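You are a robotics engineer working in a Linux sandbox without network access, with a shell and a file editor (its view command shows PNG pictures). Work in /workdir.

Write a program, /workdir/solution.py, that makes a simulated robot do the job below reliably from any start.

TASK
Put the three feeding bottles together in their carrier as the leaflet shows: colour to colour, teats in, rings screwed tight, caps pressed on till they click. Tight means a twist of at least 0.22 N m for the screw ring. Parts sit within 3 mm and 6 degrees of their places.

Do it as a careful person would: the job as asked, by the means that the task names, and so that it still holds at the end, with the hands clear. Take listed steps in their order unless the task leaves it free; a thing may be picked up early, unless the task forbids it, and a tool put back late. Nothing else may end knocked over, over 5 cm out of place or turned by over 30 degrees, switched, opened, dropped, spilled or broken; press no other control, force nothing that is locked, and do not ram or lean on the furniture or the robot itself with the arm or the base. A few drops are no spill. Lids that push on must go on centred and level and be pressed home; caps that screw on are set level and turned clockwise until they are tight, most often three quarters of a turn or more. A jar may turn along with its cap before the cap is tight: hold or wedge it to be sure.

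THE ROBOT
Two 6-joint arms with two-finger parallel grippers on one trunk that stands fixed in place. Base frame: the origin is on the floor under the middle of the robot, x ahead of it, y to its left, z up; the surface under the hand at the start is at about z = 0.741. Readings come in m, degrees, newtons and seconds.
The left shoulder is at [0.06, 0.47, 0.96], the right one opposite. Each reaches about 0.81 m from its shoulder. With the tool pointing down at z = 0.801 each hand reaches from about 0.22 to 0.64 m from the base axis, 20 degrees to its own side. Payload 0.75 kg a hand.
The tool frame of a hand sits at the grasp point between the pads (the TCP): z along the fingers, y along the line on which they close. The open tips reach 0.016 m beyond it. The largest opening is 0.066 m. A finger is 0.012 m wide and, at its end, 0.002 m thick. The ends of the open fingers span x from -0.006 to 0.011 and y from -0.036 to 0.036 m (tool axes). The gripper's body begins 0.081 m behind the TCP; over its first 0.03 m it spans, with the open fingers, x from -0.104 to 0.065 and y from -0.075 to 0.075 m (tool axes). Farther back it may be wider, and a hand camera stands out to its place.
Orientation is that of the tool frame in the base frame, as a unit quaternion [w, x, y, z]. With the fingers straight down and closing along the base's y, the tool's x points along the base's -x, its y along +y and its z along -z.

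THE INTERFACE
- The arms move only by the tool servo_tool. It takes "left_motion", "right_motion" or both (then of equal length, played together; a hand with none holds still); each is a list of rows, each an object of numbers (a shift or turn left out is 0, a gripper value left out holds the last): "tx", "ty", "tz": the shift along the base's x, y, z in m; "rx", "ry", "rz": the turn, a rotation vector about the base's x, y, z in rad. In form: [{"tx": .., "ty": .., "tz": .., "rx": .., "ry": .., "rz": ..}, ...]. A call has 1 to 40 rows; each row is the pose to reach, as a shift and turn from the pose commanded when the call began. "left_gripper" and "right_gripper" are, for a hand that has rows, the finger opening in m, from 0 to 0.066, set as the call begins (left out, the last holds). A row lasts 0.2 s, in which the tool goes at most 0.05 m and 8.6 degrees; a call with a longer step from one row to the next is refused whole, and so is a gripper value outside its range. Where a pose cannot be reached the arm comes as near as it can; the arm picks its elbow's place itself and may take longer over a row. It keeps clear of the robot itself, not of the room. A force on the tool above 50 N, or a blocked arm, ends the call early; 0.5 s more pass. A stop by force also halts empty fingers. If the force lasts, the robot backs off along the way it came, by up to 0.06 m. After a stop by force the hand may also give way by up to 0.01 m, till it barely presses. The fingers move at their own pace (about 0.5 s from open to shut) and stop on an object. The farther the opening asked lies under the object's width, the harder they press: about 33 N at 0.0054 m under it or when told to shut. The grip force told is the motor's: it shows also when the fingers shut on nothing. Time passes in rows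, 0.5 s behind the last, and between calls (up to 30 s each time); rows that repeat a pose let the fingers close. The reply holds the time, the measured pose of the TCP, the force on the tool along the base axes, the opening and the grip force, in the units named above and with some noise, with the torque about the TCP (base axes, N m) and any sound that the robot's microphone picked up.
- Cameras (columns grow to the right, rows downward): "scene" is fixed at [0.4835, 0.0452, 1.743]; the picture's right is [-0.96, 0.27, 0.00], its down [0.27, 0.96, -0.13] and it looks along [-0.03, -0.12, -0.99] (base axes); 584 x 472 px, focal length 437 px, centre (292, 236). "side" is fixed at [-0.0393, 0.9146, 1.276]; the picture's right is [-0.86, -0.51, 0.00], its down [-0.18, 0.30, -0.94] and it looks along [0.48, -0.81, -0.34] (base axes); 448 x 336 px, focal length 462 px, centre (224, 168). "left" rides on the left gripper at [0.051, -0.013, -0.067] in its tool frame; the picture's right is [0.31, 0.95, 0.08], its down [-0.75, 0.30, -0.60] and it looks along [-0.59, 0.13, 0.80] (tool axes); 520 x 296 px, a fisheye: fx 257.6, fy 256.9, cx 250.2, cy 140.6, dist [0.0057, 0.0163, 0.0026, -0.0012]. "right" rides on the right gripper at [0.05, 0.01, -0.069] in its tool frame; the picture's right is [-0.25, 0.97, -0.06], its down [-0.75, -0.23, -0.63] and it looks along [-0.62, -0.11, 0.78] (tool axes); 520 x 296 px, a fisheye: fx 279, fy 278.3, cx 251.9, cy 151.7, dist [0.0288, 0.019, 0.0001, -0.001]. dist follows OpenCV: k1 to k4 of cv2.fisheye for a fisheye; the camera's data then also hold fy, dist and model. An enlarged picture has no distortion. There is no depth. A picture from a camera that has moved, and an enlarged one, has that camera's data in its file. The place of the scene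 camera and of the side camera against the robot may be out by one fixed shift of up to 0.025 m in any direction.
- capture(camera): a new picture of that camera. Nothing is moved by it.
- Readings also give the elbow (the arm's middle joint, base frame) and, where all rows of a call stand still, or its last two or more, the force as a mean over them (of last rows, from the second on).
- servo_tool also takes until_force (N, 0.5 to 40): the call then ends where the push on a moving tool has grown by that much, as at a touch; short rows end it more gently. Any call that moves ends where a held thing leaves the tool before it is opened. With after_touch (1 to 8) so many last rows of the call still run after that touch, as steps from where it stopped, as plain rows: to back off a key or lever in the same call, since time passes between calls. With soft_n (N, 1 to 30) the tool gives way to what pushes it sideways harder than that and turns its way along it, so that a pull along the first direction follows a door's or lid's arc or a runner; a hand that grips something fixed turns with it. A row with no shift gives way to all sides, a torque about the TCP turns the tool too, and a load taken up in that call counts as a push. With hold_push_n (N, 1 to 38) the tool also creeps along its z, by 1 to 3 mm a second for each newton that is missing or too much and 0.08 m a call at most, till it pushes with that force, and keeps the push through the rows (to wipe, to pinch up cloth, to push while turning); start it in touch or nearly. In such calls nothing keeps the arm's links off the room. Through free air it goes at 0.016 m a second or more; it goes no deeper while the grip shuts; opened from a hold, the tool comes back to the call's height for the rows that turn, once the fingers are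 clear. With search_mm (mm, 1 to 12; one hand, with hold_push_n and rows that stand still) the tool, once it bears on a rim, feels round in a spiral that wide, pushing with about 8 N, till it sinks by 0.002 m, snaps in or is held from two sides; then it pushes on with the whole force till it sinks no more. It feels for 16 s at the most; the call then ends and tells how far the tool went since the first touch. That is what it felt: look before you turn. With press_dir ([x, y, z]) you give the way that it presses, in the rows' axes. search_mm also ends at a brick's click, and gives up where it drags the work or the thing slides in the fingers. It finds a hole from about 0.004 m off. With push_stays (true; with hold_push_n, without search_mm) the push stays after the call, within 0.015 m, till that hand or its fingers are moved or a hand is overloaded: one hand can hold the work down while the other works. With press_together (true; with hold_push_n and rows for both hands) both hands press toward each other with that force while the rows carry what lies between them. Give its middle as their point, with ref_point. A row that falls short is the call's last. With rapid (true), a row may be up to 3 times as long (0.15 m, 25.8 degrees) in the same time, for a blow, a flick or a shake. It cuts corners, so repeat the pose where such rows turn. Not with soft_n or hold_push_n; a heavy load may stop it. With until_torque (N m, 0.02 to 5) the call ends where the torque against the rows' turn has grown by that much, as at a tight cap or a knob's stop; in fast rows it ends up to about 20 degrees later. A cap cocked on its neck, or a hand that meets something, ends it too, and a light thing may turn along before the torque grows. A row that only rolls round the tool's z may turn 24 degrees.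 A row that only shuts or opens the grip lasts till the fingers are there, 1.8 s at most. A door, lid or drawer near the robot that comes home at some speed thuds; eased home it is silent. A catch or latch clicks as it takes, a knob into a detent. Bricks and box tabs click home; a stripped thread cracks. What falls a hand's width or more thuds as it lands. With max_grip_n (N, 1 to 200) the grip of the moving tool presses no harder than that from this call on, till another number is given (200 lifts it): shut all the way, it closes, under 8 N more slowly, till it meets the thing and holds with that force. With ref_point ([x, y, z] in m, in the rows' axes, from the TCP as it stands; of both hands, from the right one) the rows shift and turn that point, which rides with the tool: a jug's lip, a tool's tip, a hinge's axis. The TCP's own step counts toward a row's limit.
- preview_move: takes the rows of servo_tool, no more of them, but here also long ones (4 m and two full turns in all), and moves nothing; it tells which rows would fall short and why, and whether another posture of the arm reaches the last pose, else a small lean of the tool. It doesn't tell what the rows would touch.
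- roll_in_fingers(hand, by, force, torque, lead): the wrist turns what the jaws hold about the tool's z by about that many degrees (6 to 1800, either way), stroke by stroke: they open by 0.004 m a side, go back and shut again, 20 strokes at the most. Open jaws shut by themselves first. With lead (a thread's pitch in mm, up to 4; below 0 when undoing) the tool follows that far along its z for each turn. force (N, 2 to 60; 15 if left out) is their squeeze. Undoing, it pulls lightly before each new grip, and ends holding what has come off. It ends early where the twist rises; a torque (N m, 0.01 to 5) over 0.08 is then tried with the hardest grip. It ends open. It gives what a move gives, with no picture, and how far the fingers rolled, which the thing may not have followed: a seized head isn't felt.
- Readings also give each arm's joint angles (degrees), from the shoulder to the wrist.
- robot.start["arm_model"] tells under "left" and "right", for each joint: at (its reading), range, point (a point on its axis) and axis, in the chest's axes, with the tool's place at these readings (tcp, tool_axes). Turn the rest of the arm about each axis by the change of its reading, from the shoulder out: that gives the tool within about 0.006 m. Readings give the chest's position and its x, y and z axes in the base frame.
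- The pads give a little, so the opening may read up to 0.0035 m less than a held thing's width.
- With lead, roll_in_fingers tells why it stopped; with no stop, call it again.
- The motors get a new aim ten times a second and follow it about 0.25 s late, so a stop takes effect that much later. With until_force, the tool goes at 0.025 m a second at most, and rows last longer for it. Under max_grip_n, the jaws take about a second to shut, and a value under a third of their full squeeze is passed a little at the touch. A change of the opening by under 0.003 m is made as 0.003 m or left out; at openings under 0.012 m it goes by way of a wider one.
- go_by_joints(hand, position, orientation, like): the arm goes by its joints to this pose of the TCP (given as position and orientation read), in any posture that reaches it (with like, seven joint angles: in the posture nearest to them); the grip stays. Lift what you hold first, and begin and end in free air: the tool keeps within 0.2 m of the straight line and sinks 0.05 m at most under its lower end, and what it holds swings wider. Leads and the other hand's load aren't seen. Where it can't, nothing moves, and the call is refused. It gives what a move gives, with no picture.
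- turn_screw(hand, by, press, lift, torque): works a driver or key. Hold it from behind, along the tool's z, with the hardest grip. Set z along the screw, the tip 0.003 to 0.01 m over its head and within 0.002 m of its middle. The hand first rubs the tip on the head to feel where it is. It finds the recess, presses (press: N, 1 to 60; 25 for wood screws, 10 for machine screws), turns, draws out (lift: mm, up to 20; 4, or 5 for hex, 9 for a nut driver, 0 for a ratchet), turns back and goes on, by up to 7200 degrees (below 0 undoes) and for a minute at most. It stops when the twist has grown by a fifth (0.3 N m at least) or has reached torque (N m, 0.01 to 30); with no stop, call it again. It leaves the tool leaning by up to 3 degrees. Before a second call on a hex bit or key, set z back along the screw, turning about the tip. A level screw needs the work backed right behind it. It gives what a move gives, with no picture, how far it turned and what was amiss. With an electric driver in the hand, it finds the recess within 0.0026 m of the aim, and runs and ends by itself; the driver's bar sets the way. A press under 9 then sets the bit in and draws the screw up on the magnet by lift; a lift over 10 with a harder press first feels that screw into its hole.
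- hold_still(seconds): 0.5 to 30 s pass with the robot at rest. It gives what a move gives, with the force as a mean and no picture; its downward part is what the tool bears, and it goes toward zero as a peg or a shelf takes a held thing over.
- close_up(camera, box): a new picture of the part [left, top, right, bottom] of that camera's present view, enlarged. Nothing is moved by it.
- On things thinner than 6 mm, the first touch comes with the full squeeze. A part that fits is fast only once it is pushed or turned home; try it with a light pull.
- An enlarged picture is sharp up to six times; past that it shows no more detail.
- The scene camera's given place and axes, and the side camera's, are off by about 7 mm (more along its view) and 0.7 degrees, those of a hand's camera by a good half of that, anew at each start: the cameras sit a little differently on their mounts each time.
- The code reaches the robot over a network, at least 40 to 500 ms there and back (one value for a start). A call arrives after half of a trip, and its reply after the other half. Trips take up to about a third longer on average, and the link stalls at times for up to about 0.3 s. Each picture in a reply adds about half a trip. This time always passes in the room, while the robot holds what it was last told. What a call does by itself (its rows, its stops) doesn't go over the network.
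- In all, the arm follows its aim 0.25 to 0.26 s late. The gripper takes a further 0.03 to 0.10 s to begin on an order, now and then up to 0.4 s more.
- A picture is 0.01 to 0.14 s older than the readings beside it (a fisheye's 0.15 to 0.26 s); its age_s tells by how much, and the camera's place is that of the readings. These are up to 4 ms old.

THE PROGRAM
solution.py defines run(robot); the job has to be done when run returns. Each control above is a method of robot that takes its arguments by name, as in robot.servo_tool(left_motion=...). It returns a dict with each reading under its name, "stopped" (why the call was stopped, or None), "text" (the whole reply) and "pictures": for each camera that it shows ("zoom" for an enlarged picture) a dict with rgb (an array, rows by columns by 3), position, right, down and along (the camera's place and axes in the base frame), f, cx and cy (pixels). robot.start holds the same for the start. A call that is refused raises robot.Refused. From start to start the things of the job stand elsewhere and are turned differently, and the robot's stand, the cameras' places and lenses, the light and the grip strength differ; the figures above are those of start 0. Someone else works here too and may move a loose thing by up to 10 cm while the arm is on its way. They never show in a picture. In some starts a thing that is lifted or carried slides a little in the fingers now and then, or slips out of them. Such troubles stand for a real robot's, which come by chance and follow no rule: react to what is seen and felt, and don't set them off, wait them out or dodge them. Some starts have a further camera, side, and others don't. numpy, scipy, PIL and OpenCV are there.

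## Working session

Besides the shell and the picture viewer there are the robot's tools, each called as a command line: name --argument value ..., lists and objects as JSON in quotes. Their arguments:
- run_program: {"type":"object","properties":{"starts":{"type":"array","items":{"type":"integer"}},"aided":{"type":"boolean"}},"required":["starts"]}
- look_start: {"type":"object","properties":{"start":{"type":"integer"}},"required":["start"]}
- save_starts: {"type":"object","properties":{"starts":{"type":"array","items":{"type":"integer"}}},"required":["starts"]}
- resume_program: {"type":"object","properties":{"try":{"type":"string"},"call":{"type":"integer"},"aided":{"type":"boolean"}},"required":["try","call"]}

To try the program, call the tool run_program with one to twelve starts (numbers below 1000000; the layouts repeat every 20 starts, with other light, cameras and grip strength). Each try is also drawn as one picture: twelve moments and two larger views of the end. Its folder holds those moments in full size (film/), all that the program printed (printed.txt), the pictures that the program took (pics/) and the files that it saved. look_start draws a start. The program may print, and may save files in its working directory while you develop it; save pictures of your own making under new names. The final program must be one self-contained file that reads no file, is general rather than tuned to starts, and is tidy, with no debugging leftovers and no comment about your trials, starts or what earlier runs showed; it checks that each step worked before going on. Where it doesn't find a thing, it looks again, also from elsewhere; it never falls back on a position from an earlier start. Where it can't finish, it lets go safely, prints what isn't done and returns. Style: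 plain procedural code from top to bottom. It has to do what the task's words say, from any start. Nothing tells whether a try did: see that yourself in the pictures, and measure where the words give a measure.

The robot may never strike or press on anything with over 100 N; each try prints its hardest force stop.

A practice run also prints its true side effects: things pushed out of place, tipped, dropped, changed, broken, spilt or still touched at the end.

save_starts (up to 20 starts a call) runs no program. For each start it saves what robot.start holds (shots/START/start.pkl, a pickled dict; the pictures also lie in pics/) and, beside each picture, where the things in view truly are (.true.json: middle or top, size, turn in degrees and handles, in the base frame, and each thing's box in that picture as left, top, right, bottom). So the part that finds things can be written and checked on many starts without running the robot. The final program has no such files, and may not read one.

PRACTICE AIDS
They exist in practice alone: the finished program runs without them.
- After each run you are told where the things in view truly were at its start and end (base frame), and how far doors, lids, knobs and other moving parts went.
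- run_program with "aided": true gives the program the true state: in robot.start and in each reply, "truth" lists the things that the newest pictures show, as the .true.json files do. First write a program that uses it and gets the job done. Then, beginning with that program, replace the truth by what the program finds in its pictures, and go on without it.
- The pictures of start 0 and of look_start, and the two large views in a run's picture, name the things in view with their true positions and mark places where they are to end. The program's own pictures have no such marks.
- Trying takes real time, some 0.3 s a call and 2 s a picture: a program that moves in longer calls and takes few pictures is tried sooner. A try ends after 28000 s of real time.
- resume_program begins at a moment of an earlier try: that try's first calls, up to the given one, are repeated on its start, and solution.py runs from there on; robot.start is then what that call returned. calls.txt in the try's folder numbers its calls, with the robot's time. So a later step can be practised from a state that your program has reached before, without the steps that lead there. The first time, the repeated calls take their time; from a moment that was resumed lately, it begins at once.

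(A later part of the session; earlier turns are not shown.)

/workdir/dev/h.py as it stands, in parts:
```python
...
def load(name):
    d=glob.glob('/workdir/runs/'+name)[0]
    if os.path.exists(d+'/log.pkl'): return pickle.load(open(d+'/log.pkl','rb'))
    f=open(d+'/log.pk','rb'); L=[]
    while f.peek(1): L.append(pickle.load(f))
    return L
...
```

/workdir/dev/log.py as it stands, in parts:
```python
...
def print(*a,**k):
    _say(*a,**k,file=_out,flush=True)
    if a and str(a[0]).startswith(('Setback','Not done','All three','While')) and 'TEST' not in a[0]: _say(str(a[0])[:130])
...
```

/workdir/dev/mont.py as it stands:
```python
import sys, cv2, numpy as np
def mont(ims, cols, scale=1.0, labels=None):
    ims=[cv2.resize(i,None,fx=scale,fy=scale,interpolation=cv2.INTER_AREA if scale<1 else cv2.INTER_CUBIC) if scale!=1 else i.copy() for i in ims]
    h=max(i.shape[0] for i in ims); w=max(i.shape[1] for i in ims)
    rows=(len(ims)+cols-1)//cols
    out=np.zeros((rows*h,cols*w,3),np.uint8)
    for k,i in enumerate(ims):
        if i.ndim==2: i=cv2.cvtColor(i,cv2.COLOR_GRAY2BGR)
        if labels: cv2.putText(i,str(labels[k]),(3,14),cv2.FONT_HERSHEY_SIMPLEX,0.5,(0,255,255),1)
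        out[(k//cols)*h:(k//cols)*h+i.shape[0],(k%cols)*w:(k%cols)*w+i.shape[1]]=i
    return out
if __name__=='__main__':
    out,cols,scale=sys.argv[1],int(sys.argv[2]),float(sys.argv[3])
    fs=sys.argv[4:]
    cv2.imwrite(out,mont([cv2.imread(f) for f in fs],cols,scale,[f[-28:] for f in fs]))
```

View /workdir/v/a.png

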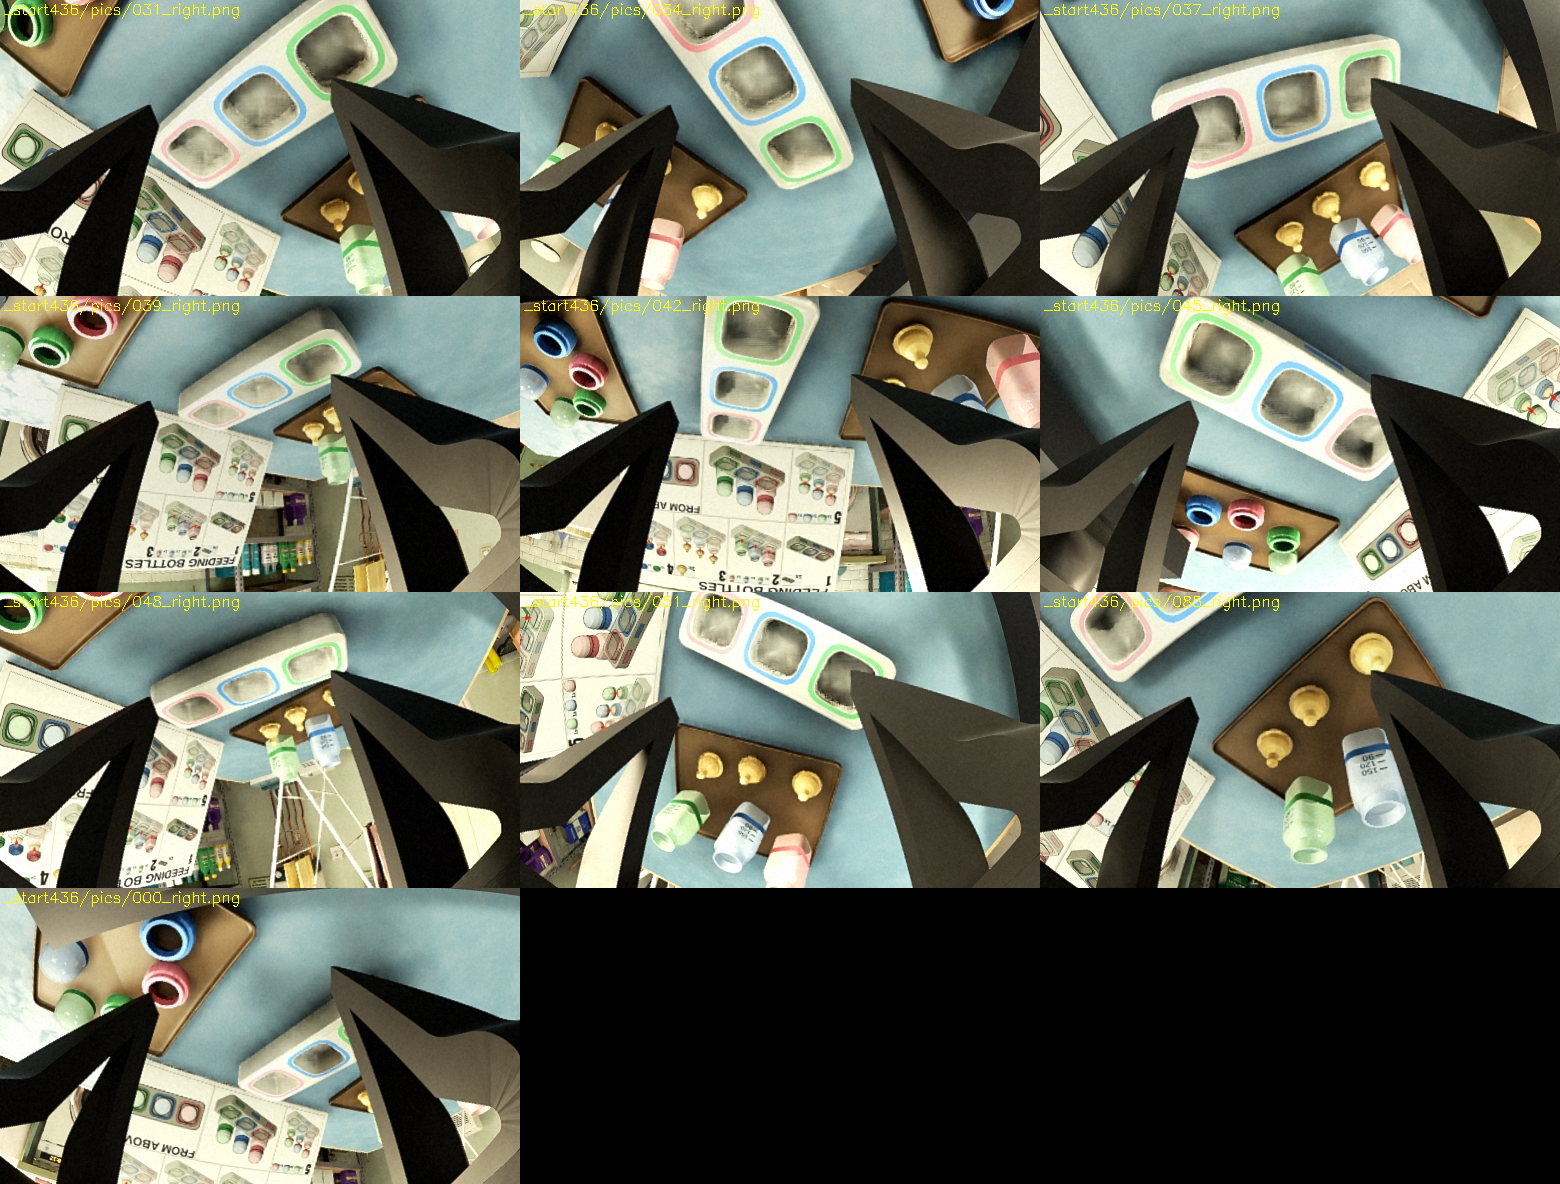

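```bash
cd /workdir && cat src/p6_plan.py
```

```text
# ---------------------------------------------------------------- room to move

HAND_BOXES = np.array([[[-104, -75, -112], [66, 75, -81]], [[-135, -75, -260], [66, 75, -112]]]) * MM
HAND_POINTS = np.vstack([np.column_stack(grid(*map(np.linspace, *box, (8, 7, 2)))) for box in HAND_BOXES])
CAMERA_RADIUS = 17 * MM
TRAY_RIM = 11 * MM
LEAFLET_SLOPE = 1.45
ELBOW_ROOM = 20 * MM


def leaflet_points(job):
    """Points of the leaflet, which slopes up and away from its foot."""
    cells, eye, origin = CELLS[::3, ::3][job.table.leaflet[::3, ::3]], job.overview.pose[:3, 3], job.carrier.pose[:3, 3]
    if len(cells) < 20:
        return np.zeros((0, 3))
    distances = norm(cells - origin, axis=1)
    foot = cells[distances < distances.min() + 0.03].mean(0)
    away = (foot - origin) / norm(foot - origin)
    behind = (cells - origin) @ away - distances.min() + 0.01
    along = LEAFLET_SLOPE * behind / (eye[2] - LEAFLET_SLOPE * (eye - cells) @ away)
    points = cells + along[:, None] * (eye - cells)
    return points[(behind > 0) & (norm(points - foot, axis=1) < 0.42)]


def skin_points(job, things):
    return np.vstack([np.zeros((0, 3)), *(apply(thing.pose, job.size * thing.shape.skin) for thing in things)])


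def headroom(arm, points):
    """How far each set of points is clear of the table, and of the stand that bears the arms."""
    beyond = points - (ROUGH_BASE + arm.errors[6:9] + STAND_EDGE)
    return np.minimum(points[..., 2], np.maximum(beyond[..., 0], beyond[..., 2])).min(-1)


def hand_things(job, arm, gaps):
    """The fingers, at one gap or several, and what they hold, in the tool's frame."""
    held = [copy_of(arm.held, arm.hold)] if arm.held else []
    return [finger for gap in np.atleast_1d(gaps) for finger in fingers(job, np.eye(4), gap)] + held


def crowding(job, arm, tools, gap, touching=None):
    """For each tool pose, how badly the hand and what it holds lack room: 0 with room enough, 1 in touch.
    The fingers and what they hold may touch the things named, and then also the table."""
    others = [thing for thing in job.things if thing is not arm.held and thing not in (touching or [])]
    points = np.vstack([job.leaflet, skin_points(job, job.trays + others)])
    middle = tools[:, :3, 3].mean(0)
    near = norm(points - middle, axis=1) < norm(tools[:, :3, 3] - middle, axis=1).max() + 0.24
    points = apply(inv(tools), np.vstack([points[near], middle - Z])).astype(np.float32)
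    everything = np.concatenate([points, apply(inv(tools), skin_points(job, touching or []))], 1)
    camera = camera_in_tool(arm)[:3, 3]
    rooms = [norm(everything - camera, axis=-1).min(1) - CAMERA_RADIUS,
             headroom(arm, apply(tools, camera[None])) - TRAY_FLOOR - CAMERA_RADIUS,
             headroom(arm, apply(tools, HAND_POINTS)) - TRAY_FLOOR,
             *(np.maximum(low - everything, everything - high).max(-1).min(1) for low, high in HAND_BOXES)]
    for thing in hand_things(job, arm, gap):
        clear = headroom(arm, apply(tools, skin_points(job, [thing])))
        rooms += [distance_to_thing(job, thing, points).min(1),
                  clear - TRAY_RIM if touching is None else ELBOW_ROOM + 4 * clear]
    return (np.maximum(1 - np.array(rooms) / ELBOW_ROOM, 0) ** 3).sum(0)


def within_reach(arm, pose):
    """The pose, drawn in toward the shoulder as far as it takes to reach it."""
    inward = -turn(Z, bearing(pose[:3, 3] - arm.shoulder))[:3, 0]
    poses = shift(np.outer(np.arange(0, 0.3, 4 * MM), inward)) @ pose
    return poses[np.argmax(strain(arm, poses) < 0.9)]


def best_of(job, arm, tools, costs, gap, touching=None):
    """The best of the tool poses, once their costs are raised by their strain and their lack of room."""
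    rolls = joints_for(arm, tools)[:, 5]
    costs = costs + strain(arm, tools) + 0.03 * abs(rolls - joints_now(job, arm)[5]) + (abs(rolls) > 160 * DEG)
    best = Record(cost=np.inf, arm=arm, index=0, tool=tools[0])
    for batch in np.array_split(np.argsort(costs), len(costs) // 40 + 1)[:20]:
        if costs[batch[0]] < best.cost:
            totals = costs[batch] + 4 * crowding(job, arm, tools[batch], gap, touching)
            if totals.min() < best.cost:
                best.cost, best.index = totals.min(), batch[totals.argmin()]
                best.tool = tools[best.index]
    return best


def whim(job, count=1):
    """Random costs, so that a step that has failed is tried in another way."""
    return min(job.retries, 3) * job.chance.uniform(0, 0.3, count)


def travel(job, arm, goal, gap=None):
    """Takes the hand to the goal, over whatever stands in the way; an empty hand takes on the gap."""
    gap = None if arm.held else gap
    ends = tool_now(job, arm), goal
    best = Record(cost=np.inf)
    for height in np.arange(min(end[2, 3] for end in ends), 0.34, 0.03):
        route = [within_reach(arm, raised(end, height - end[2, 3])) for end in ends if height > end[2, 3]] + [goal]
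        path = path_through(arm, [ends[0], *route], 0.02)
        lengths = norm(np.diff(np.vstack([ends[0][:3, 3], path[:, :3, 3]]), axis=0), axis=1) + 3 * MM
        lack = lengths @ crowding(job, arm, path, max(gap or 0, gap_now(job, arm)))
        if 20 * lack + lengths.sum() < best.cost:
            best = Record(cost=20 * lack + lengths.sum(), route=route, lack=lack)
        if lengths.sum() >= best.cost:
            break
    if best.lack > 0.004: print('      travel lack %.3f' % best.lack)  #D
    go(job, arm, best.route, 0.03 if arm.held else 0.04, gap=gap)


def sight_share(job, arm, tools, thing, gap):
    """For each tool pose, how much of a thing the hand's camera sees."""
    points = skin_points(job, [thing])
    points = points[::len(points) // 30]
    lens = Record(**{**vars(arm.last_view), "pose": camera_in_tool(arm)})
    local = apply(inv(tools), points)
    rays = unit(lens.pose[:3, 3] - local)
    others = [other for other in job.things if other not in (thing, arm.held, job.carrier, *stack_under(job, thing))]
    seen = (in_picture(lens, pixels(lens, local)).ravel()
            & unblocked(job, np.vstack(local), np.vstack(rays), hand_things(job, arm, gap))
            & unblocked(job, np.tile(points, (len(tools), 1)), np.vstack(rays @ inv(tools[:, :3, :3])), others))
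    return seen.reshape(len(tools), -1).mean(1)


def viewpoint(job, arm, anchor, thing, gap):
    """A pose a little back from the anchor, with room enough, from which the hand's camera sees most of a thing;
    it looks aslant at one that may have tumbled."""
    *offsets, tilts = grid([-0.03, 0, 0.025, 0.05, 0.09, 0.14], [0, -0.04, 0.04, -0.08, 0.08],
                           [-0.03, -0.055, -0.085], np.array([0, 20, 40]) * DEG)
    offsets = np.column_stack(offsets)
    tools = anchor @ turn(Y, tilts) @ shift(offsets)
    steepness = unit((tools @ camera_in_tool(arm))[:, :3, 3] - middle_of(job, thing))[:, 2]
    costs = (4 * norm(offsets * [1.5, 1.5, 1], axis=1) + 0.5 * tilts + whim(job, len(tools))
             + 8 * thing.tumbled * np.maximum(steepness - 0.87, 0)
             + 3 * np.maximum(0.95 - sight_share(job, arm, tools, thing, gap), 0) ** 1.5)
    return best_of(job, arm, tools, costs, gap).tool


# ---------------------------------------------------------------- where to grip and where to work

POCKET_FLOOR = 8 * MM
# What a part is set on, and how far up that it comes to rest.
SEATS = {"teat": ("bottle", 90.3 * MM), "ring": ("bottle", 93.5 * MM), "cap": ("ring", 17 * MM)}
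THREAD_PITCH, THREAD_LENGTH = 3 * MM, 6 * MM
QUARTERS = ALL_ROUND[::6]
TILTS = np.r_[0, 8, 16, 23, 29, 35:52:4, 62, 69, 90:181:15, -16, -29, -42, -52, -62, -69, -90:-180:-15] * DEG
CARRIER_WALLS = [*shift(np.column_stack(grid([-113, -39, 39, 113], 0, 22)) * MM) @ QUARTERS[1],
                 *shift(np.column_stack(grid([-78, 0, 78], [-35.5, 35.5], 22)) * MM)]
# Where the fingertips may grip a thing: poses, their cost, the width there in mm and the steepest tilt in degrees.
SITES = {
    "carrier": [(wall @ QUARTERS[::2], 8 * norm(wall[:2, 3]), 22, 49) for wall in CARRIER_WALLS],
    "bottle": [(raised(QUARTERS, 58 * MM), 0, 52, 180), (raised(QUARTERS, 68 * MM), 0.5, 52, 180),
               (raised(ALL_ROUND, 88 * MM), 2, 43, 110), (raised(QUARTERS, 22 * MM), 2.5, 52, 180)],
    "teat": [(raised(ALL_ROUND, 32 * MM), 0, 11.2, 95), (raised(ALL_ROUND, 8 * MM), 1.5, 40, 180)],
    "ring": [(raised(ALL_ROUND, 8.5 * MM), 0, 51, 180), (raised(ALL_ROUND, 12.5 * MM), 0.6, 51, 75)],
    "cap": [(raised(ALL_ROUND, 11 * MM), 0, 49.7, 180), (raised(ALL_ROUND, 17 * MM), 0.2, 49.7, 180)],
}
# The turns that leave a thing alike, how hard it is gripped, and the least gap at which it is still in the fingers.
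GRIPS = {
    "carrier": Record(spins=QUARTERS[:1], force=200, least=6 * MM, soft=False),
    "bottle": Record(spins=QUARTERS, force=200, least=28 * MM, soft=False),
    "teat": Record(spins=ALL_ROUND, force=9, least=3 * MM, soft=True),
    "ring": Record(spins=ALL_ROUND, force=200, least=34 * MM, soft=False),
    "cap": Record(spins=ALL_ROUND, force=11, least=34 * MM, soft=True),
}
REGRASP_COST = 1.5
MEETING_POINT = np.array([0.38, 0, 0.3])


def part_of(job, kind, pocket):
    return next(part for part in job.parts if (part.kind, part.pocket) == (kind, pocket))


def scaled(job, poses):
    return shift((job.size - 1) * poses[..., :3, 3]) @ poses


def seat_of(job, part):
    """The pose in which a part is to be let go."""
    if part.kind == "bottle":
        place = (COLOURS.index(part.pocket) - 1) * POCKET_PITCH * MM * X + POCKET_FLOOR * Z
        return job.carrier.pose @ shift(job.size * place)
    kind, height = SEATS[part.kind]
    return part_of(job, kind, part.pocket).pose @ shift(job.size * height * Z)


def place_of(job, part):
    """Where a part that is aboard sits: on its seat, or lower by the turns that it has had."""
    return raised(seat_of(job, part), -min(THREAD_PITCH * part.turned / (360 * DEG), THREAD_LENGTH))


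def gripping(sites, tilts):
    """The tool poses that grip at sites, closing along their y, tilted about it from straight down their z.
    Slanting fingers reach a little farther, so that they don't squeeze a round thing away."""
    onward = 6 * MM * np.sin(tilts) * abs(np.cos(tilts))
    return sites @ shift(np.multiply.outer(onward, X)) @ turn(Y, np.pi - tilts) @ shift(-PAD)


def reach_cost(arm, points, tilts):
    """How awkward it is for an arm to get to points with the best of these outward tilts."""
    sites = shift(points) @ turn(Z, bearing(points - arm.shoulder))
    return np.min([strain(arm, gripping(sites, tilt)) + tilt ** 2 for tilt in tilts], axis=0)


def ready_arms(job):
    return [arm for arm in job.arms if arm.mounted]


def nearest_arm(arms, thing):
    return min(arms, key=lambda arm: norm((thing.pose[:3, 3] - arm.shoulder)[:2]))


def parts_near(job, arm):
    return [part for part in job.things if part.pocket and nearest_arm(job.arms, part) is arm]


def too_steep(thing, tilts):
    """Whether the hand is tilted too far against a thing's axis to put the thing on its place."""
    return abs(tilts) > (49 if thing.kind in ("bottle", "carrier") else 75) * DEG


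def opening_for(width):
    return min(width + 23 * MM, WIDE_OPEN)


def grasps(job, arm, thing, target):
    """For each of a thing's sets of sites, the arm's best grasp there: easy now, and also at the target if possible."""
    for sites, cost, width, steepest in SITES[thing.kind]:
        numbers, tilts = grid(range(len(sites)), TILTS[abs(TILTS) <= steepest * DEG])
        holds = gripping(scaled(job, sites)[numbers], tilts)
        tools, width = thing.pose @ holds, job.size * width * MM
        placings = raised(target, 0.04) @ GRIPS[thing.kind].spins[:, None] @ holds
        rolls = joints_for(arm, placings)[..., 5] - joints_for(arm, tools)[:, 5]
        later = (strain(arm, placings) + 9 * (abs(rolls) > np.pi)).min(0) + 9 * too_steep(thing, tilts)
        if thing is job.carrier:
            later += 4 * crowding(job, arm, target @ holds, opening_for(width), [thing])
        else:
            later = np.minimum(later, REGRASP_COST) + np.minimum(strain(arm, raised(tools, 0.06)), 2) / 2
        now = (cost + whim(job) + whim(job, len(tools))
               + (np.minimum(tilts ** 2, abs(tilts)) + (np.pi - lean(tools)) ** 2) / 2)
        plan = best_of(job, arm, tools, now + later + 99 * (lean(tools) < 115 * DEG), [opening_for(width), width],
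                       [thing, *stack_under(job, thing)])
        plan.width = width
        yield plan


def plan_grasp(job, thing, target):
    """The arm and the tool pose that take a thing most easily; the arm notes how wide the thing is there."""
    plan = min((plan for arm in ready_arms(job) for plan in grasps(job, arm, thing, target)),
               key=lambda plan: plan.cost)
    print('   grasp', plan.arm.side, 'cost %.2f tilt %.0f strain %.2f crowd %.2f' % (plan.cost, 180 - lean(plan.tool) / DEG, strain(plan.arm, plan.tool), crowding(job, plan.arm, plan.tool[None], opening_for(plan.width), [thing])[0]), 'site %.0f hold %.0f' % ((inv(thing.pose) @ plan.tool @ shift(PAD))[2, 3] * 1000, 180 - lean(inv(thing.pose) @ plan.tool) / DEG), (joints_for(plan.arm, plan.tool) / DEG).round())  #D
    if plan.cost > 12 + 8 * min(job.retries, 3):
        raise Setback(f"no hand can get at the {name_of(thing)}")
    plan.arm.width = plan.width
    return plan.arm, plan.tool


def stack_under(job, part):
    """The other parts that are aboard in the same pocket."""
    return [other for other in job.things if other.aboard and other.pocket == part.pocket and other is not part]


def plan_rest(job, arm):
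    """A pose on a free spot of the table for the held part, from which some hand can take it to its place:
    upright if this hand can do that, or else lying so that the next grasp can come from its top's side."""
    part, grip = arm.held, GRIPS[arm.held.kind]
    spots = CELLS[::8, ::8][smoothed(job.table.bare, cv2.MORPH_ERODE, 0.1)[::8, ::8]]
    room = distance_to_feet(job, job.trays + [thing for thing in job.things if thing is not part], spots)
    near = np.flatnonzero((room > 0.05) & (norm(spots - arm.shoulder * [1, 1, 0], axis=1) < 0.56))
    if not near.size:
        raise Setback(f"there is no free spot for the {name_of(part)}")
    leans = np.r_[0, TUMBLED_LEANS[part.kind]] * DEG
    attitudes = turn(Y, leans)[:, None] @ grip.spins
    attitudes = attitudes[range(len(leans)), lean(attitudes @ inv(arm.hold)).argmax(1)]
    spot, heading, rest = grid(near, range(len(ALL_ROUND)), range(len(leans)))
    places = shift(spots[spot]) @ ALL_ROUND[heading]
    tools = places @ resting(job, part, attitudes)[rest] @ inv(arm.hold)
    next_tools = gripping(raised(places, 0.04), -45 * DEG * (leans[rest] > 0))
    onward = np.min([strain(other, next_tools) + reach_cost(other, seat_of(job, part)[:3, 3] + 0.06 * Z, TILTS[:7])
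                     for other in ready_arms(job)], axis=0)
    costs = (2 * leans[rest] + (np.pi - lean(tools)) ** 2 / 2 + np.minimum(onward, 3)
             + 20 * np.maximum(0.12 - room[spot], 0) + norm(spots[spot] - part.pose[:3, 3], axis=1))
    return best_of(job, arm, tools, costs, opening_for(arm.width), []).tool @ arm.hold


def plan_handover(job, giver):
    """The tool poses of the hand that holds a ring or cap and of the other one, which takes it from its top's side."""
    taker = other_arm(job, giver)
    heading, slant, spin, quarter = grid([-30, 0, 30], range(30, 91, 15), range(0, 360, 15), [-90, 90])
    poses = (shift(MEETING_POINT) @ turn(Z, bearing(taker.shoulder - giver.shoulder) + heading * DEG)
             @ turn(Y, slant * DEG) @ turn(Z, spin * DEG))
    sites = turn(Z, bearing(inv(giver.hold)[:3, 1]) - np.pi / 2 + quarter * DEG) @ SITES[giver.held.kind][0][0][0]
    giving, taking = poses @ inv(giver.hold), poses @ gripping(scaled(job, sites), 0)
    costs = whim(job, len(poses))
    for arm, tools in ((giver, giving), (taker, taking), (taker, taking @ shift(-0.1 * Z))):
        wrist = joints_for(arm, tools)[:, 3:] - [0, 70 * DEG, 0]
        costs += strain(arm, tools) + (np.pi - lean(tools)) ** 2 + wrist ** 2 @ [0.3, 1, 0.1]
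    print('   handover cost %.2f' % costs.min(), *[(joints_for(a, t[costs.argmin()]) / DEG).round() for a, t in ((giver, giving), (taker, taking))])  #D
    return giving[costs.argmin()], taking[costs.argmin()]


def work_cost(job, poses):
    """For each pose of the carrier, how awkward the work that is left would be there."""
    tops = apply(poses, job.size * (np.outer([-1, 0, 1], POCKET_PITCH * MM * X) + 0.16 * Z))
    costs = [reach_cost(arm, tops, TILTS[:4]) for arm in job.arms if parts_near(job, arm)]
    costs.append(np.min([reach_cost(arm, tops, [0]) for arm in ready_arms(job)], axis=0))
    return np.max(costs, axis=(0, 2))


def slide_way(job):
    """The poses through which the carrier slides, in a bow past the trays, to a bare spot where the work is easy."""
    carrier = job.carrier
    under = distance_to_feet(job, [carrier], CELLS) < 0.03
    free = (job.table.bare | under) & (floor_at(job, CELLS) == 0) & (CELLS[..., 0] > STAND_EDGE[0] + 0.01)
    inside, outside = (cv2.distanceTransform(mask.astype(np.uint8), cv2.DIST_L2, 5) for mask in (free, ~free))
    cramp = np.maximum(1 - (inside - outside) * CELL / 0.035, 0) ** 2
    edge = job.size * carrier.shape.skin[carrier.shape.skin[:, 2] < 3 * MM][::2]

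    def poses(moves):
        return shift(moves * [1, 1, 0]) @ carrier.pose @ turn(Z, moves[..., 2])

    def tightness(places):
        return np.hstack([at_cells(cramp, apply(some, edge)).max(-1) for some in np.array_split(places, 10)])

    offsets = CELLS[::3, ::3][free[::3, ::3]] - carrier.pose[:3, 3]
    offsets = offsets[norm(offsets, axis=1) < 0.45]
    ends = np.vstack([offsets + angle * Z for angle in np.arange(-90, 91, 15) * DEG])
    costs = work_cost(job, poses(ends)) + norm(ends * [0.5, 0.5, 0.15], axis=1) + tightness(poses(ends))
    end, aside, angle = grid(np.argsort(costs)[:150], np.linspace(-0.09, 0.09, 9), np.linspace(-45, 45, 7) * DEG)
    bows = aside[:, None] * turn(Z, bearing(ends[end]))[:, :3, 1] + np.outer(angle, Z)
    shares = np.linspace(0, 1, 13)[1:, None, None]
    ways = poses(shares * ends[end] + 4 * shares * (1 - shares) * bows)
    cramps = np.array([tightness(places) for places in ways])
    best = np.argmin(costs[end] + cramps.max(0) + cramps.mean(0) + norm(bows * [0.5, 0.5, 0.15], axis=1))
    print('   slide', ends[end[best]] * [1000, 1000, 1 / DEG], bows[best] * [1000, 1000, 1 / DEG], 'work %.2f' % work_cost(job, ways[-1:, best])[0], 'clear', (35 - 35 * cramps[:, best] ** .5).round())  #D
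    return ways[:, best]
```

```bash
cd /workdir && cat > /tmp/t1.py <<'E'
exec(open('/workdir/dev/h.py').read())
L=load('053_start436')
seen={}
for i,(n,kw,r) in enumerate(L):
    for t in r.get('truth') or []:
        k=t['name']
        if k not in seen: seen[k]=1; print(i,{a:b for a,b in t.items() if a not in('box','boxes')})
print(L[0][2]['arm_model']['right'])
E
python3 /tmp/t1.py | cut -c1-700; cat src/p8_hands.py
```

```text
0 {'name': 'bottle carrier', 'centre': [0.415, -0.419, 0.757], 'size': [0.249, 0.089, 0.037], 'yaw': 130.0, 'tilt': 0, 'foot_top_z': [0.738, 0.775]}
0 {'name': 'feeding bottle', 'centre': [0.528, -0.135, 0.792], 'size': [0.054, 0.054, 0.101], 'yaw': 86.0, 'tilt': 0, 'foot_top_z': [0.742, 0.843]}
0 {'name': 'bottle teat', 'centre': [0.461, -0.243, 0.764], 'size': [0.041, 0.04, 0.044], 'yaw': 116.0, 'tilt': 0, 'foot_top_z': [0.742, 0.786]}
0 {'name': 'screw ring', 'centre': [0.285, -0.58, 0.753], 'size': [0.053, 0.053, 0.022], 'yaw': -119.0, 'tilt': 0, 'foot_top_z': [0.742, 0.764]}
0 {'name': 'teat cap', 'centre': [0.218, -0.682, 0.762], 'size': [0.051, 0.051, 0.039], 'yaw': -75.0, 'tilt': 0, 'foot_top_z': [0.742, 0.781]}
0 {'name': 'ring drying tray', 'centre': [0.253, -0.631, 0.744], 'size': [0.209, 0.251, 0.012], 'yaw': -135.0, 'tilt': 0, 'foot_top_z': [0.738, 0.75]}
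0 {'name': 'leaflet', 'centre': [0.605, -0.608, 0.871], 'size': [0.42, 0.193, 0.265], 'yaw': -131.0, 'tilt': 0, 'foot_top_z': [0.738, 1.003]}
25 {'name': 'bottle drying tray', 'centre': [0.566, -0.237, 0.744], 'size': [0.209, 0.251, 0.012], 'yaw': -124.0, 'tilt': 0, 'foot_top_z': [0.738, 0.75]}
81 {'name': 'tap lever', 'centre': [0.444, -0.172, 0.482], 'size': [0.04, 0.108, 0.021], 'yaw': -153.0, 'tilt': 0, 'foot_top_z': [0.471, 0.492]}
81 {'name': 'dome cover', 'centre': [0.459, -0.202, 0.454], 'size': [0.052, 0.051, 0.023], 'yaw': -153.0, 'tilt': 0, 'foot_top_z': [0.442, 0.465]}
186 {'name': 'mixer tap', 'centre': [0.451, -0.186, 0.4], 'size': [0.144, 0.17, 0.103], 'yaw': -153.0, 'tilt': 0, 'foot_top_z': [0.348, 0.451]}
{'at': [-0.14, -51.36, 0.0, 157.59, 0.15, 63.01, -0.15], 'range': [[-175.0, 175.0], [-104.0, 70.0], [0.0, 0.0], [2.0, 178.0], [-175.0, 175.0], [-105.0, 126.0], [-175.0, 175.0]], 'point': [[0.0603, -0.4712, -0.0488], [0.0603, -0.4713, -0.0007], [0.0603, -0.4713, -0.0007], [-0.1368, -0.4711, 0.2332], [0.0553, -0.4715, 0.1772], [0.1513, -0.4717, 0.1492], [0.1708, -0.4714, 0.0463]], 'axis': [[0.0004, -0.0015, 1.0], [0.0024, 1.0, 0.0015], [0.0, 0.0, 0.0], [0.0024, 1.0, 0.0015], [0.96, -0.0019, -0.2798], [0.0032, 1.0, 0.0039], [0.1864, 0.0033, -0.9825]], 'slides': [False, False, False, False, False, False, False], 'tcp': [0.1886, -0.471, -0.047], 'tool_axes': [[-0.9823, 0.0021, -0.1871], [0.0014, 


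# ---------------------------------------------------------------- picking and placing

CREEP = 7 * MM
TOUCH, FIRM_TOUCH = 3.5, 10
# Heights in mm over its place from which a part is lowered, at which it is looked at once more, and when it is down.
ENTRIES = {"bottle": (62, 38, 6), "teat": (40, 16, 4), "ring": (52, 16, 3.5), "cap": (44, 16, 2.8)}
# Between which of its heights, in mm, a part has to be held to be put on.
HOLD_HEIGHTS = {"bottle": (45, 78), "teat": (22, 48), "ring": (0, 25), "cap": (3, 30)}


def descend(job, arm, goal):
    """Lowers the tool in short steps, each of which also works off most of the sideways miss that the joints'
    friction leaves, for as long as the tool follows. Returns how far above the goal it ends."""
    way = (tool_now(job, arm) - goal)[2, 3]
    if way > 22 * MM or arm.lagging[1] <= 0:
        go(job, arm, [raised(goal, min(10 * MM, 0.6 * way))], CREEP)
    ordered = (tool_now(job, arm) - goal)[2, 3]
    for _ in range(15):
        miss = ((tool_now(job, arm) - goal) @ (arm.hold if arm.held else shift(PAD)))[:3, 3]
        note_step_down(job, arm, miss)  #D
        push = job.reading[arm.side + "_wrist_force"][2]
        if push < TOUCH:
            ordered = max(ordered, miss[2] - 3 * MM)
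        drop = min(5 * MM, miss[2], ordered + 3 * MM, ordered + 7 * MM - miss[2])
        if drop < 1 * MM or push > FIRM_TOUCH:
            break
        ordered -= drop
        if servo(job, arm, [np.r_[np.clip(-0.7 * miss[:2], -1.5 * MM, 1.5 * MM), -drop, 0, 0, 0]])["stopped"]:
            raise Setback(f"the {arm.side} arm was stopped: {job.reading['stopped']}")
    print()  #D
    return miss[2]


def sink(job, arm, goal, enough):
    """Lowers the held part, and circles and twists it where it catches on a rim; tells whether it got low enough."""
    phases = np.linspace(0, 4 * np.pi, 17)[1:]
    circles = np.minimum(2 * np.sin(phases / 4), 1)[:, None] * turn(Z, phases)[:, :3, 0]
    left = descend(job, arm, goal)
    for size in (2, 4):
        if left > enough:
            tool, pivot = tool_now(job, arm), shift(arm.held.pose[:3, 3])
            twists = pivot @ turn(Z, size * DEG * np.sin(1.5 * phases)) @ inv(pivot)
            servo(job, arm, steps_from(tool, shift(size * MM * circles) @ twists @ tool))
            left = (tool_now(job, arm) - goal)[2, 3]
            print('      wriggled %.1f -> %.1f' % ((tool - goal)[2, 3] * 1000, left * 1000))  #D
    return left <= enough


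def close_on(job, arm, thing, width):
    grip = GRIPS[thing.kind]
    set_gap(job, arm, 0, grip.force)
    print('      gap %.1f force %.0f' % (gap_now(job, arm) * 1000, job.reading[arm.side + '_grip_force']))  #D
    if not grip.least < gap_now(job, arm) < width + 5 * MM:
        thing.tumbled = bool(thing.pocket) and not thing.aboard
        raise Setback(f"the fingers shut to {gap_now(job, arm) / MM:.0f} mm at the {name_of(thing)}")


def settle_attitude(job, part):
    """Looks from three sides at a part that may have tumbled, and keeps the attitude that fits the views best."""
    arm, middle, views = nearest_arm(ready_arms(job), part), middle_of(job, part), []
    make_way_for(job, arm)
    for roll in (-110, 0, 110):
        anchor = within_reach(arm, upright_over(arm, middle + 0.03 * Z, roll * DEG))
        travel(job, arm, viewpoint(job, arm, anchor, part, WIDE_OPEN), WIDE_OPEN)
        views.append(hand_view(job, arm))
    poses = resting(job, part, any_attitude(part.kind))
    offsets = (middle - apply(poses, job.size * part.shape.height / 2 * Z[None])[:, 0]) * [1, 1, 0]
    poses = [part.pose, *shift(offsets + floor_at(job, middle[None]) * Z) @ poses]
    for keep in (8, 1):
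        fits = []
        for part.pose in poses:
            supports = [refit(job, view, [part], shift(middle_of(job, part)), [3, 3, 4, 9, 9, 9]) for view in views]
            fits.append(Record(support=sum(supports), pose=part.pose))
        poses = [best.pose for best in sorted(fits, key=lambda best: -best.support)[:keep]]
    print('      attitudes', sorted([(round(float(p.support) / 3, 2), round(lean(p.pose) / DEG), round(bearing(p.pose[:3, 2]) / DEG)) for p in fits])[::-1][:6])  #D
    part.pose, part.tumbled = poses[0], False


def look_at_loose(job, view, thing):
    if thing.aboard or lean(thing.pose) > 0.1 * DEG:
        doubts = [3, 3, 1, 3, 3, 5], [8, 8, 8, 3, 3, 3], [6, 6, 5, 15, 15, 15]
    else:
        doubts = [3, 3, 0, 0, 0, 5 * thing.shape.angular], [6, 6, 0, 0, 0, 10 * thing.shape.angular]
    support = refit(job, view, [thing], shift(middle_of(job, thing)), *doubts)
    if support < LEAST_SUPPORT[thing.kind] or skin_points(job, [thing])[:, 2].min() < -5 * MM:
        job.false_finds = job.false_finds[-2:] + [copy_of(thing, thing.pose)]
        thing.aboard, thing.tumbled = False, thing is not job.carrier
        raise Setback(f"the {name_of(thing)} isn't where it was")


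def drawn_back(job, tool, thing):
    """The tool pose from which the fingers go round a thing, and to which they leave it."""
    depth = PAD[2] - apply(inv(tool), skin_points(job, [thing]))[:, 2].min()
    return tool @ shift(-np.clip(depth + 0.02, 0.04, 0.06) * Z)


def aim_at(job, arm, thing, tool):
    """Looks at a thing, and moves the tool pose that is to grip it by as much as the thing is seen to be off."""
    hold = inv(tool) @ thing.pose
    look_at_loose(job, hand_view(job, arm), thing)
    if not thing.shape.angular:
        thing.pose = thing.pose @ turn(Z, bearing((inv(thing.pose) @ tool @ hold)[:3, 0]))
    return thing.pose @ inv(hold)


def come_near(job, arm, thing, tool):
    """Opens the hand and takes it to a good viewpoint near a grasp; returns the grasp as the look corrects it."""
    opening = opening_for(arm.width)
    travel(job, arm, viewpoint(job, arm, drawn_back(job, tool, thing) @ shift(0.02 * Z), thing, opening), opening)
    return aim_at(job, arm, thing, tool)


def close_in(job, arm, thing, tool):
    """Looks once more at a thing, brings the fingers round it and grips it."""
    hold = inv(tool) @ thing.pose
    go(job, arm, [drawn_back(job, tool, thing)], 2 * CREEP)
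    if sight_share(job, arm, tool_now(job, arm)[None], thing, gap_now(job, arm))[0] > 0.4:
        tool = aim_at(job, arm, thing, tool)
    go(job, arm, [tool @ shift(-0.022 * Z)], 2 * CREEP)
    move(job, arm, [tool], CREEP, until_force=20)
    note_move(job, arm, tool)  #D
    if norm((tool_now(job, arm) - tool)[:3, 3]) > 7 * MM:
        raise Setback(f"the {arm.side} hand stopped short of the {name_of(thing)}")
    close_on(job, arm, thing, arm.width)
    arm.held, arm.hold = thing, inv(tool_now(job, arm)) @ thing.pose
    arm.hold[1, 3] = hold[1, 3]


def take_hold(job, thing, target):
    """Grips a thing, if possible in such a way that it can be brought to the target; returns the arm that holds it."""
    if thing.tumbled:
        settle_attitude(job, thing)
    arm, tool = plan_grasp(job, thing, target)
    make_way_for(job, arm)
    close_in(job, arm, thing, come_near(job, arm, thing, tool))
    return arm


def pick_up(job, part):
    arm = take_hold(job, part, seat_of(job, part))
    rise = ENTRIES[part.kind][0] * MM if part.aboard else 0.03
    part.aboard, part.turned, part.twists, job.sounds = False, 0.0, [0.0], ""
    go(job, arm, [raised(tool_now(job, arm), rise)], 2 * CREEP)
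    return arm


def release(job, arm):
    relax(job, arm)
    thing, arm.held = arm.held, None
    set_gap(job, arm, opening_for(arm.width))
    go(job, arm, [drawn_back(job, tool_now(job, arm), thing)], 2 * CREEP)


def fit_hold(job, view):
    """Fits how the held thing sits in the fingers, which squeeze it if it is soft; tells whether the view shows it."""
    arm = view.arm
    tool, thing = tool_now(job, arm), arm.held
    squeeze, bulge = (min(view.gap / arm.width + 0.04, 1), [3, 5]) if GRIPS[thing.kind].soft else (1, [])
    between_pads = tool @ shift(PAD) @ turn(Y, np.arctan2(arm.hold[0, 2], arm.hold[2, 2]))
    gripped = inv(between_pads) @ tool @ arm.hold
    thing.pose = between_pads @ np.diag([1, squeeze, 1, 1]) @ gripped
    doubts = [1, 0.7, 1, 1, 2, 0.5, *bulge], [4, 0.7, 5, 1, 4, 0.5, *bulge], [6, 1, 8, 4, 20, 8, *bulge]
    seen = refit(job, view, [thing], between_pads, *doubts) > LEAST_SUPPORT[thing.kind]
    if seen:
        arm.hold = inv(tool) @ unstretched(thing.pose @ inv(gripped)) @ gripped
    thing.pose = tool @ arm.hold
    return seen


def look_at_hold(job, arm):
    """Checks how the held thing sits, and returns the view. What can't be made out twice running is set down."""
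    view, thing = hand_view(job, arm), arm.held
    if view.gap < GRIPS[thing.kind].least:
        raise Setback(f"the {name_of(thing)} has left the fingers")
    if not fit_hold(job, view):
        if thing.tumbled:
            set_down(job, arm)
        thing.tumbled = True
        raise Setback(f"the {name_of(thing)} doesn't sit in the fingers as it should")
    thing.tumbled = False
    return view


def look_at_seat(job, view, part):
    """Fits the carrier, and then what stands in the part's pocket, as far as the view shows them."""
    if shows(job, view, job.carrier) and align_carrier(job, view) < FAIR_SUPPORT:
        raise Setback("the carrier isn't where it was")
    stack = [other for other in cargo(job) if other.pocket == part.pocket]
    if any(shows(job, view, other) for other in stack):
        refit(job, view, stack, stack[0].pose, [1.3, 1.3, 0.7, 0.4, 0.4, 0])
        for line in outlines(job, view, stack[-1:], 80):
            find_edges(job, view, line, 4)
            print('      top %.2f share %.2f' % (line.support, line.share))  #D
            if line.share > 0.5 and line.support < 0.7 * FAIR_SUPPORT:
                line.thing.done = False
                raise Setback(f"the {name_of(line.thing)} isn't where it was")


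def plan_placing(job, arm):
    """The easiest tool pose that has the held part on its place."""
    part, grip = arm.held, GRIPS[arm.held.kind]
    tools = seat_of(job, part) @ grip.spins @ inv(arm.hold)
    plan = best_of(job, arm, tools, np.minimum(strain(arm, raised(tools, 0.05)), 2), opening_for(arm.width),
                   [job.carrier, *stack_under(job, part)])
    print('   place cost %.2f' % plan.cost, (joints_for(arm, plan.tool) / DEG).round())  #D
    return plan


def set_down(job, arm):
    """Sets the held part down on a free spot of the table."""
    part, target = arm.held, plan_rest(job, arm)
    print('   set down at', (target[:3, 3] * 1000).round(), 'lean %.0f' % (lean(target) / DEG))  #D
    make_way_for(job, arm)
    travel(job, arm, raised(target, 0.04) @ inv(arm.hold))
    descend(job, arm, raised(target, -2 * MM) @ inv(arm.hold))
    release(job, arm)
    part.pose, part.tumbled = shift((part.pose - target)[:3, 3] * [1, 1, 0]) @ target, bool(lean(target) > DEG)


def hand_over(job, giver):
    """Turns a ring or cap the right way up by passing it to the other hand."""
    part, taker = giver.held, other_arm(job, giver)
    giving, taking = plan_handover(job, giver)
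    hold, taker.width = inv(taking) @ giving @ giver.hold, giver.width
    make_way_for(job, giver)
    travel(job, giver, giving)
    things = job.things
    job.things = things + fingers(job, tool_now(job, giver), gap_now(job, giver))
    close_in(job, taker, part, come_near(job, taker, part, part.pose @ inv(hold)))
    job.things = things
    release(job, giver)
    park(job, giver)


def is_held_right(job, arm):
    """Whether the hand, as it holds a part, can put it on its place without the fingers being in the way."""
    lowest, highest = HOLD_HEIGHTS[arm.held.kind]
    return (lowest < (inv(arm.hold) @ shift(PAD))[2, 3] / job.size / MM < highest
            and not too_steep(arm.held, np.pi - lean(arm.hold)) and plan_placing(job, arm).cost < 5)


def fetch(job, part):
    """Gets a part into a hand such that it can be put on; that may take a handover, or setting it down."""
    for arm in job.arms:
        if arm.held not in (None, part):
            set_down(job, arm)
    for _ in range(5):
        arm = next((arm for arm in job.arms if arm.held), None) or pick_up(job, part)
        look_at_hold(job, arm)
        if is_held_right(job, arm):
            return arm
        if part.kind in ("ring", "cap") and lean(arm.hold) < 135 * DEG and other_arm(job, arm).mounted:
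            hand_over(job, arm)
        else:
            set_down(job, arm)
    raise Setback(f"the {name_of(part)} can't be gripped the right way")


def lower_to_seat(job, arm, part):
    """Lowers the held part, guided by a look from afar and one from close by; tells whether it came right down."""
    entry, near, down = np.array(ENTRIES[part.kind]) * MM
    under = [job.carrier, *stack_under(job, part)]
    spin = inv(seat_of(job, part)) @ plan_placing(job, arm).tool @ arm.hold

    def over(height):
        return raised(seat_of(job, part), height) @ spin @ inv(arm.hold)

    travel(job, arm, viewpoint(job, arm, over(entry - 0.03), under[-1], gap_now(job, arm)))
    look_at_seat(job, look_at_hold(job, arm), part)
    travel(job, arm, over(entry))
    if descend(job, arm, over(near)) > 6 * MM:
        raise Setback(f"the {name_of(part)} meets something above its place")
    look_at_seat(job, look_at_hold(job, arm), part)
    if part.kind != "bottle" or sink(job, arm, over(near / 2), 3 * MM):
        sink(job, arm, over(-1 * MM), down)
    lowest = tool_now(job, arm)[2, 3]
    relax(job, arm)
    fit_hold(job, hand_view(job, arm))
    miss = inv(seat_of(job, part)) @ raised(part.pose, min(lowest - tool_now(job, arm)[2, 3], 0))
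    print('      down', (miss[:3, 3] * 1000).round(1), 'lean %.1f' % (lean(miss) / DEG))  #D
    if clicked(job) or miss[2, 3] < down and lean(miss) < 6 * DEG:
        return True
    go(job, arm, [raised(tool_now(job, arm), entry - miss[2, 3])], CREEP)
    return False


def put_on(job, arm, part):
    """Sets the held part into its pocket or on its bottle."""
    make_way_for(job, arm)
    if not lower_to_seat(job, arm, part):
        set_down(job, arm)
        raise Setback(f"the {name_of(part)} doesn't go down to its place")
    release(job, arm)
    part.aboard, part.pose = True, seat_of(job, part)


def sits_right(job, arm, part):
    """Looks whether a part that is aboard sits centred, far enough down and level; a cap's dome shows no lean."""
    make_way_for(job, arm)
    tool = tool_now(job, arm)
    top = point_of(job, part, part.shape.height)
    if norm(tool[:3, 3] - top) > 0.08:
        tool = upright_over(arm, top, 0)
    travel(job, arm, viewpoint(job, arm, shift(top - tool[:3, 3]) @ tool @ shift(-PAD), part, WIDE_OPEN), WIDE_OPEN)
    view = hand_view(job, arm)
    if shows(job, view, job.carrier) and align_carrier(job, view) < 0.7 * FAIR_SUPPORT:
        raise Setback("the carrier isn't where it was")
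    if refit(job, view, [part], shift(middle_of(job, part)),
             [2, 2, 2, 3, 3, 2], [3, 3, 3, 8, 8, 3], [5, 5, 5, 15, 15, 5]) < LEAST_SUPPORT[part.kind]:
        part.aboard, part.tumbled = False, True
        raise Setback(f"the {name_of(part)} isn't on its place")
    miss = shift(-job.size * part.shape.height / 2 * Z) @ inv(seat_of(job, part)) @ shift(middle_of(job, part))
    print('      miss', (miss[:3, 3] * 1000).round(1), 'lean %.1f' % (lean(part.pose) / DEG))  #D
    return norm(miss[:2, 3]) < 3 * MM and miss[2, 3] < 3 * MM and (part.kind == "cap" or lean(part.pose) < 6 * DEG)


def bring_carrier_near(job):
    """Slides the carrier to where the hands can work on all three pockets. It is too heavy to lift."""
    way = slide_way(job)
    arm = take_hold(job, job.carrier, way[-1])
    for stretch in np.split(way, 3):
        go(job, arm, stretch @ inv(arm.hold), 2 * CREEP)
        note_move(job, arm, stretch[-1] @ inv(arm.hold), true_of(job, job.carrier))  #D
    release(job, arm)


# ---------------------------------------------------------------- screwing and pressing

ROLL_LIMIT = 166 * DEG
LEAST_TURN = 270 * DEG
# Twists as the wrist reads them, which is about 0.04 N m more than the ring gets.
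SNUG_TWIST, SURE_TWIST, TIGHT_TWIST = 0.16, 0.3, 0.38


def upright_over(arm, point, roll):
    """The tool straight down, with its fingertips round a point and its last joint at this roll."""
    tool = shift(point + PAD[2] * Z) @ turn(Y, np.pi)
    return tool @ turn(Z, roll - joints_for(arm, tool)[5])


def upright_arm(job, part):
    """The arm that comes straight down on a part most easily; one that is there already is preferred."""
    top = point_of(job, part, 0.06)
    return min(ready_arms(job),
               key=lambda arm: reach_cost(arm, top, [0]) + 0.5 * norm(tool_now(job, arm)[:3, 3] - top))


def bear_down(job, arm, axis, push, by=0.0):
    """Pushes down along a vertical axis while turning clockwise by an angle; returns how far the hand has turned."""
    roll = joints_now(job, arm)[5]
    by = min(by, ROLL_LIMIT - roll)
    height = tool_now(job, arm)[2, 3] - PAD[2] - THREAD_PITCH * by / (360 * DEG)
    go(job, arm, [upright_over(arm, np.r_[axis[:2], height], roll + by)], push=push)
    note_move(job, arm, upright_over(arm, axis, joints_now(job, arm)[5]), 'push %d roll %.0f' % (push, joints_now(job, arm)[5] / DEG))  #D
    return joints_now(job, arm)[5] - roll


def is_tight(ring):
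    """Whether the last two readings of the twist are well beyond what is asked, or many of them surely so."""
    return sum(ring.twists[-2:]) > 2 * TIGHT_TWIST or sum(ring.twists[-8:]) > 8 * SURE_TWIST


def overrun(job, arm):
    """How much farther than intended the tool's command has run ahead of it; only changes of this mean anything."""
    return arm.ordered - forward(arm, joints_now(job, arm) + arm.lead)[:3, 3]


def turn_ring(job, arm, ring, axis):
    """One stroke with the gripped ring. As the twist grows the steps shorten, and the hand bears down harder
    so that the carrier doesn't turn along. Sideways the hand gives way, so as not to tip the carrier."""
    gap, unstrained = gap_now(job, arm), overrun(job, arm)
    while joints_now(job, arm)[5] < ROLL_LIMIT - 5 * DEG and not is_tight(ring):
        snug = sum(twist > SNUG_TWIST for twist in ring.twists[-5:])
        step = 3 if snug else 10 if ring.turned > LEAST_TURN else 30
        ring.turned += bear_down(job, arm, axis - 0.4 * (overrun(job, arm) - unstrained), 7 + 3 * snug, step * DEG)
        ring.twists.append(job.reading[arm.side + "_torque"][2])
        ring.pose = place_of(job, ring)
        if norm(tool_now(job, arm)[:3, 3] - PAD[2] * Z - axis) > 7 * MM or gap_now(job, arm) < gap - 2.5 * MM:
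            break


def screw_tight(job, ring):
    """Screws a ring down, stroke by stroke, until the twist shows that it is tight."""
    arm = upright_arm(job, ring)
    make_way_for(job, arm)
    travel(job, arm, upright_over(arm, point_of(job, ring, 0.055), -ROLL_LIMIT), WIDE_OPEN)
    for _ in range(6):
        look_at_seat(job, hand_view(job, arm), ring)
        axis = point_of(job, ring, 8 * MM)
        if descend(job, arm, upright_over(arm, axis, -ROLL_LIMIT)) > 4 * MM:
            raise Setback(f"the fingers don't get down round the {name_of(ring)}")
        close_on(job, arm, ring, 2 * job.size * ring.shape.radius)
        turn_ring(job, arm, ring, axis)
        relax(job, arm)
        set_gap(job, arm, WIDE_OPEN)
        print('      turned %.0f' % (ring.turned / DEG), true_of(job, ring))  #D
        if is_tight(ring):
            break
        go(job, arm, [upright_over(arm, axis + 10 * MM * Z, -ROLL_LIMIT)])
    go(job, arm, [raised(tool_now(job, arm), 0.045)], 2 * CREEP)
    if not is_tight(ring):
        ring.turned = 0.0
        raise Setback(f"the {name_of(ring)} turns without getting tight")
    if ring.turned < LEAST_TURN:
        ring.twists = [0.0]
        raise Setback(f"the {name_of(ring)} sticks after only {ring.turned / DEG:.0f} degrees")


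def press_home(job, cap):
    """Presses on a cap's top with the fingertips, harder and harder, until it clicks."""
    arm = upright_arm(job, cap)
    make_way_for(job, arm)
    roll = joints_now(job, arm)[5]
    travel(job, arm, upright_over(arm, point_of(job, cap, cap.shape.height + 0.025), roll), WIDE_OPEN)
    look_at_seat(job, hand_view(job, arm), cap)
    axis = point_of(job, cap, cap.shape.height) - PAD[0] * tool_now(job, arm)[:3, 0]
    set_gap(job, arm, 0.013)
    descend(job, arm, upright_over(arm, axis + 2 * MM * Z, roll))
    for push in range(6, 42, 5):
        bear_down(job, arm, axis, push)
        if clicked(job):
            break
    relax(job, arm)
    go(job, arm, [raised(tool_now(job, arm), 0.02)], 2 * CREEP)
    if not clicked(job) or not sits_right(job, arm, cap):
        raise Setback(f"the {name_of(cap)} hasn't clicked home")


def clicked(job):
    return "snap" in job.sounds or "click" in job.sounds
```

```bash
cd /workdir && cat > /tmp/t1.py <<'E'
exec(open('/workdir/dev/h.py').read())
L=load('053_start436')
seen={}
for i,(n,kw,r) in enumerate(L):
    for t in r.get('truth') or []:
        k=(t['name'],round(t['centre'][0],2),round(t['centre'][1],2))
        if k not in seen and (t['name']=='teat cap' or i==0): seen[k]=1; print(i,t['name'],t['centre'])
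E
python3 /tmp/t1.py | cut -c1-200; ls shots | tr '\n' ' '; ls runs | grep -E "16$|36$|56$|76$|96$"
```

```text
0 bottle carrier [0.415, -0.419, 0.757]
0 feeding bottle [0.528, -0.135, 0.792]
0 bottle teat [0.461, -0.243, 0.764]
0 feeding bottle [0.573, -0.207, 0.792]
0 bottle teat [0.526, -0.287, 0.764]
0 feeding bottle [0.663, -0.257, 0.792]
0 bottle teat [0.586, -0.314, 0.764]
0 screw ring [0.285, -0.58, 0.753]
0 screw ring [0.226, -0.555, 0.753]
0 teat cap [0.218, -0.682, 0.762]
0 screw ring [0.315, -0.658, 0.753]
0 teat cap [0.29, -0.719, 0.762]
0 ring drying tray [0.253, -0.631, 0.744]
0 leaflet [0.605, -0.608, 0.871]
28 teat cap [0.145, -0.615, 0.76]
335 teat cap [0.145, -0.616, 0.76]
0 1 10 1006 1016 11 12 13 14 15 16 17 18 19 2 20 21 22 3 300 301 302 303 304 305 306 307 308 309 310 311 312 313 314 315 316 317 318 319 320 321 322 323 324 325 326 327 328 329 330 331 332 333 334 335 336 337 338 339 36 4 40 5 6 7 8 9 016_start16
017_start16
033_start216
036_start216
053_start436
```

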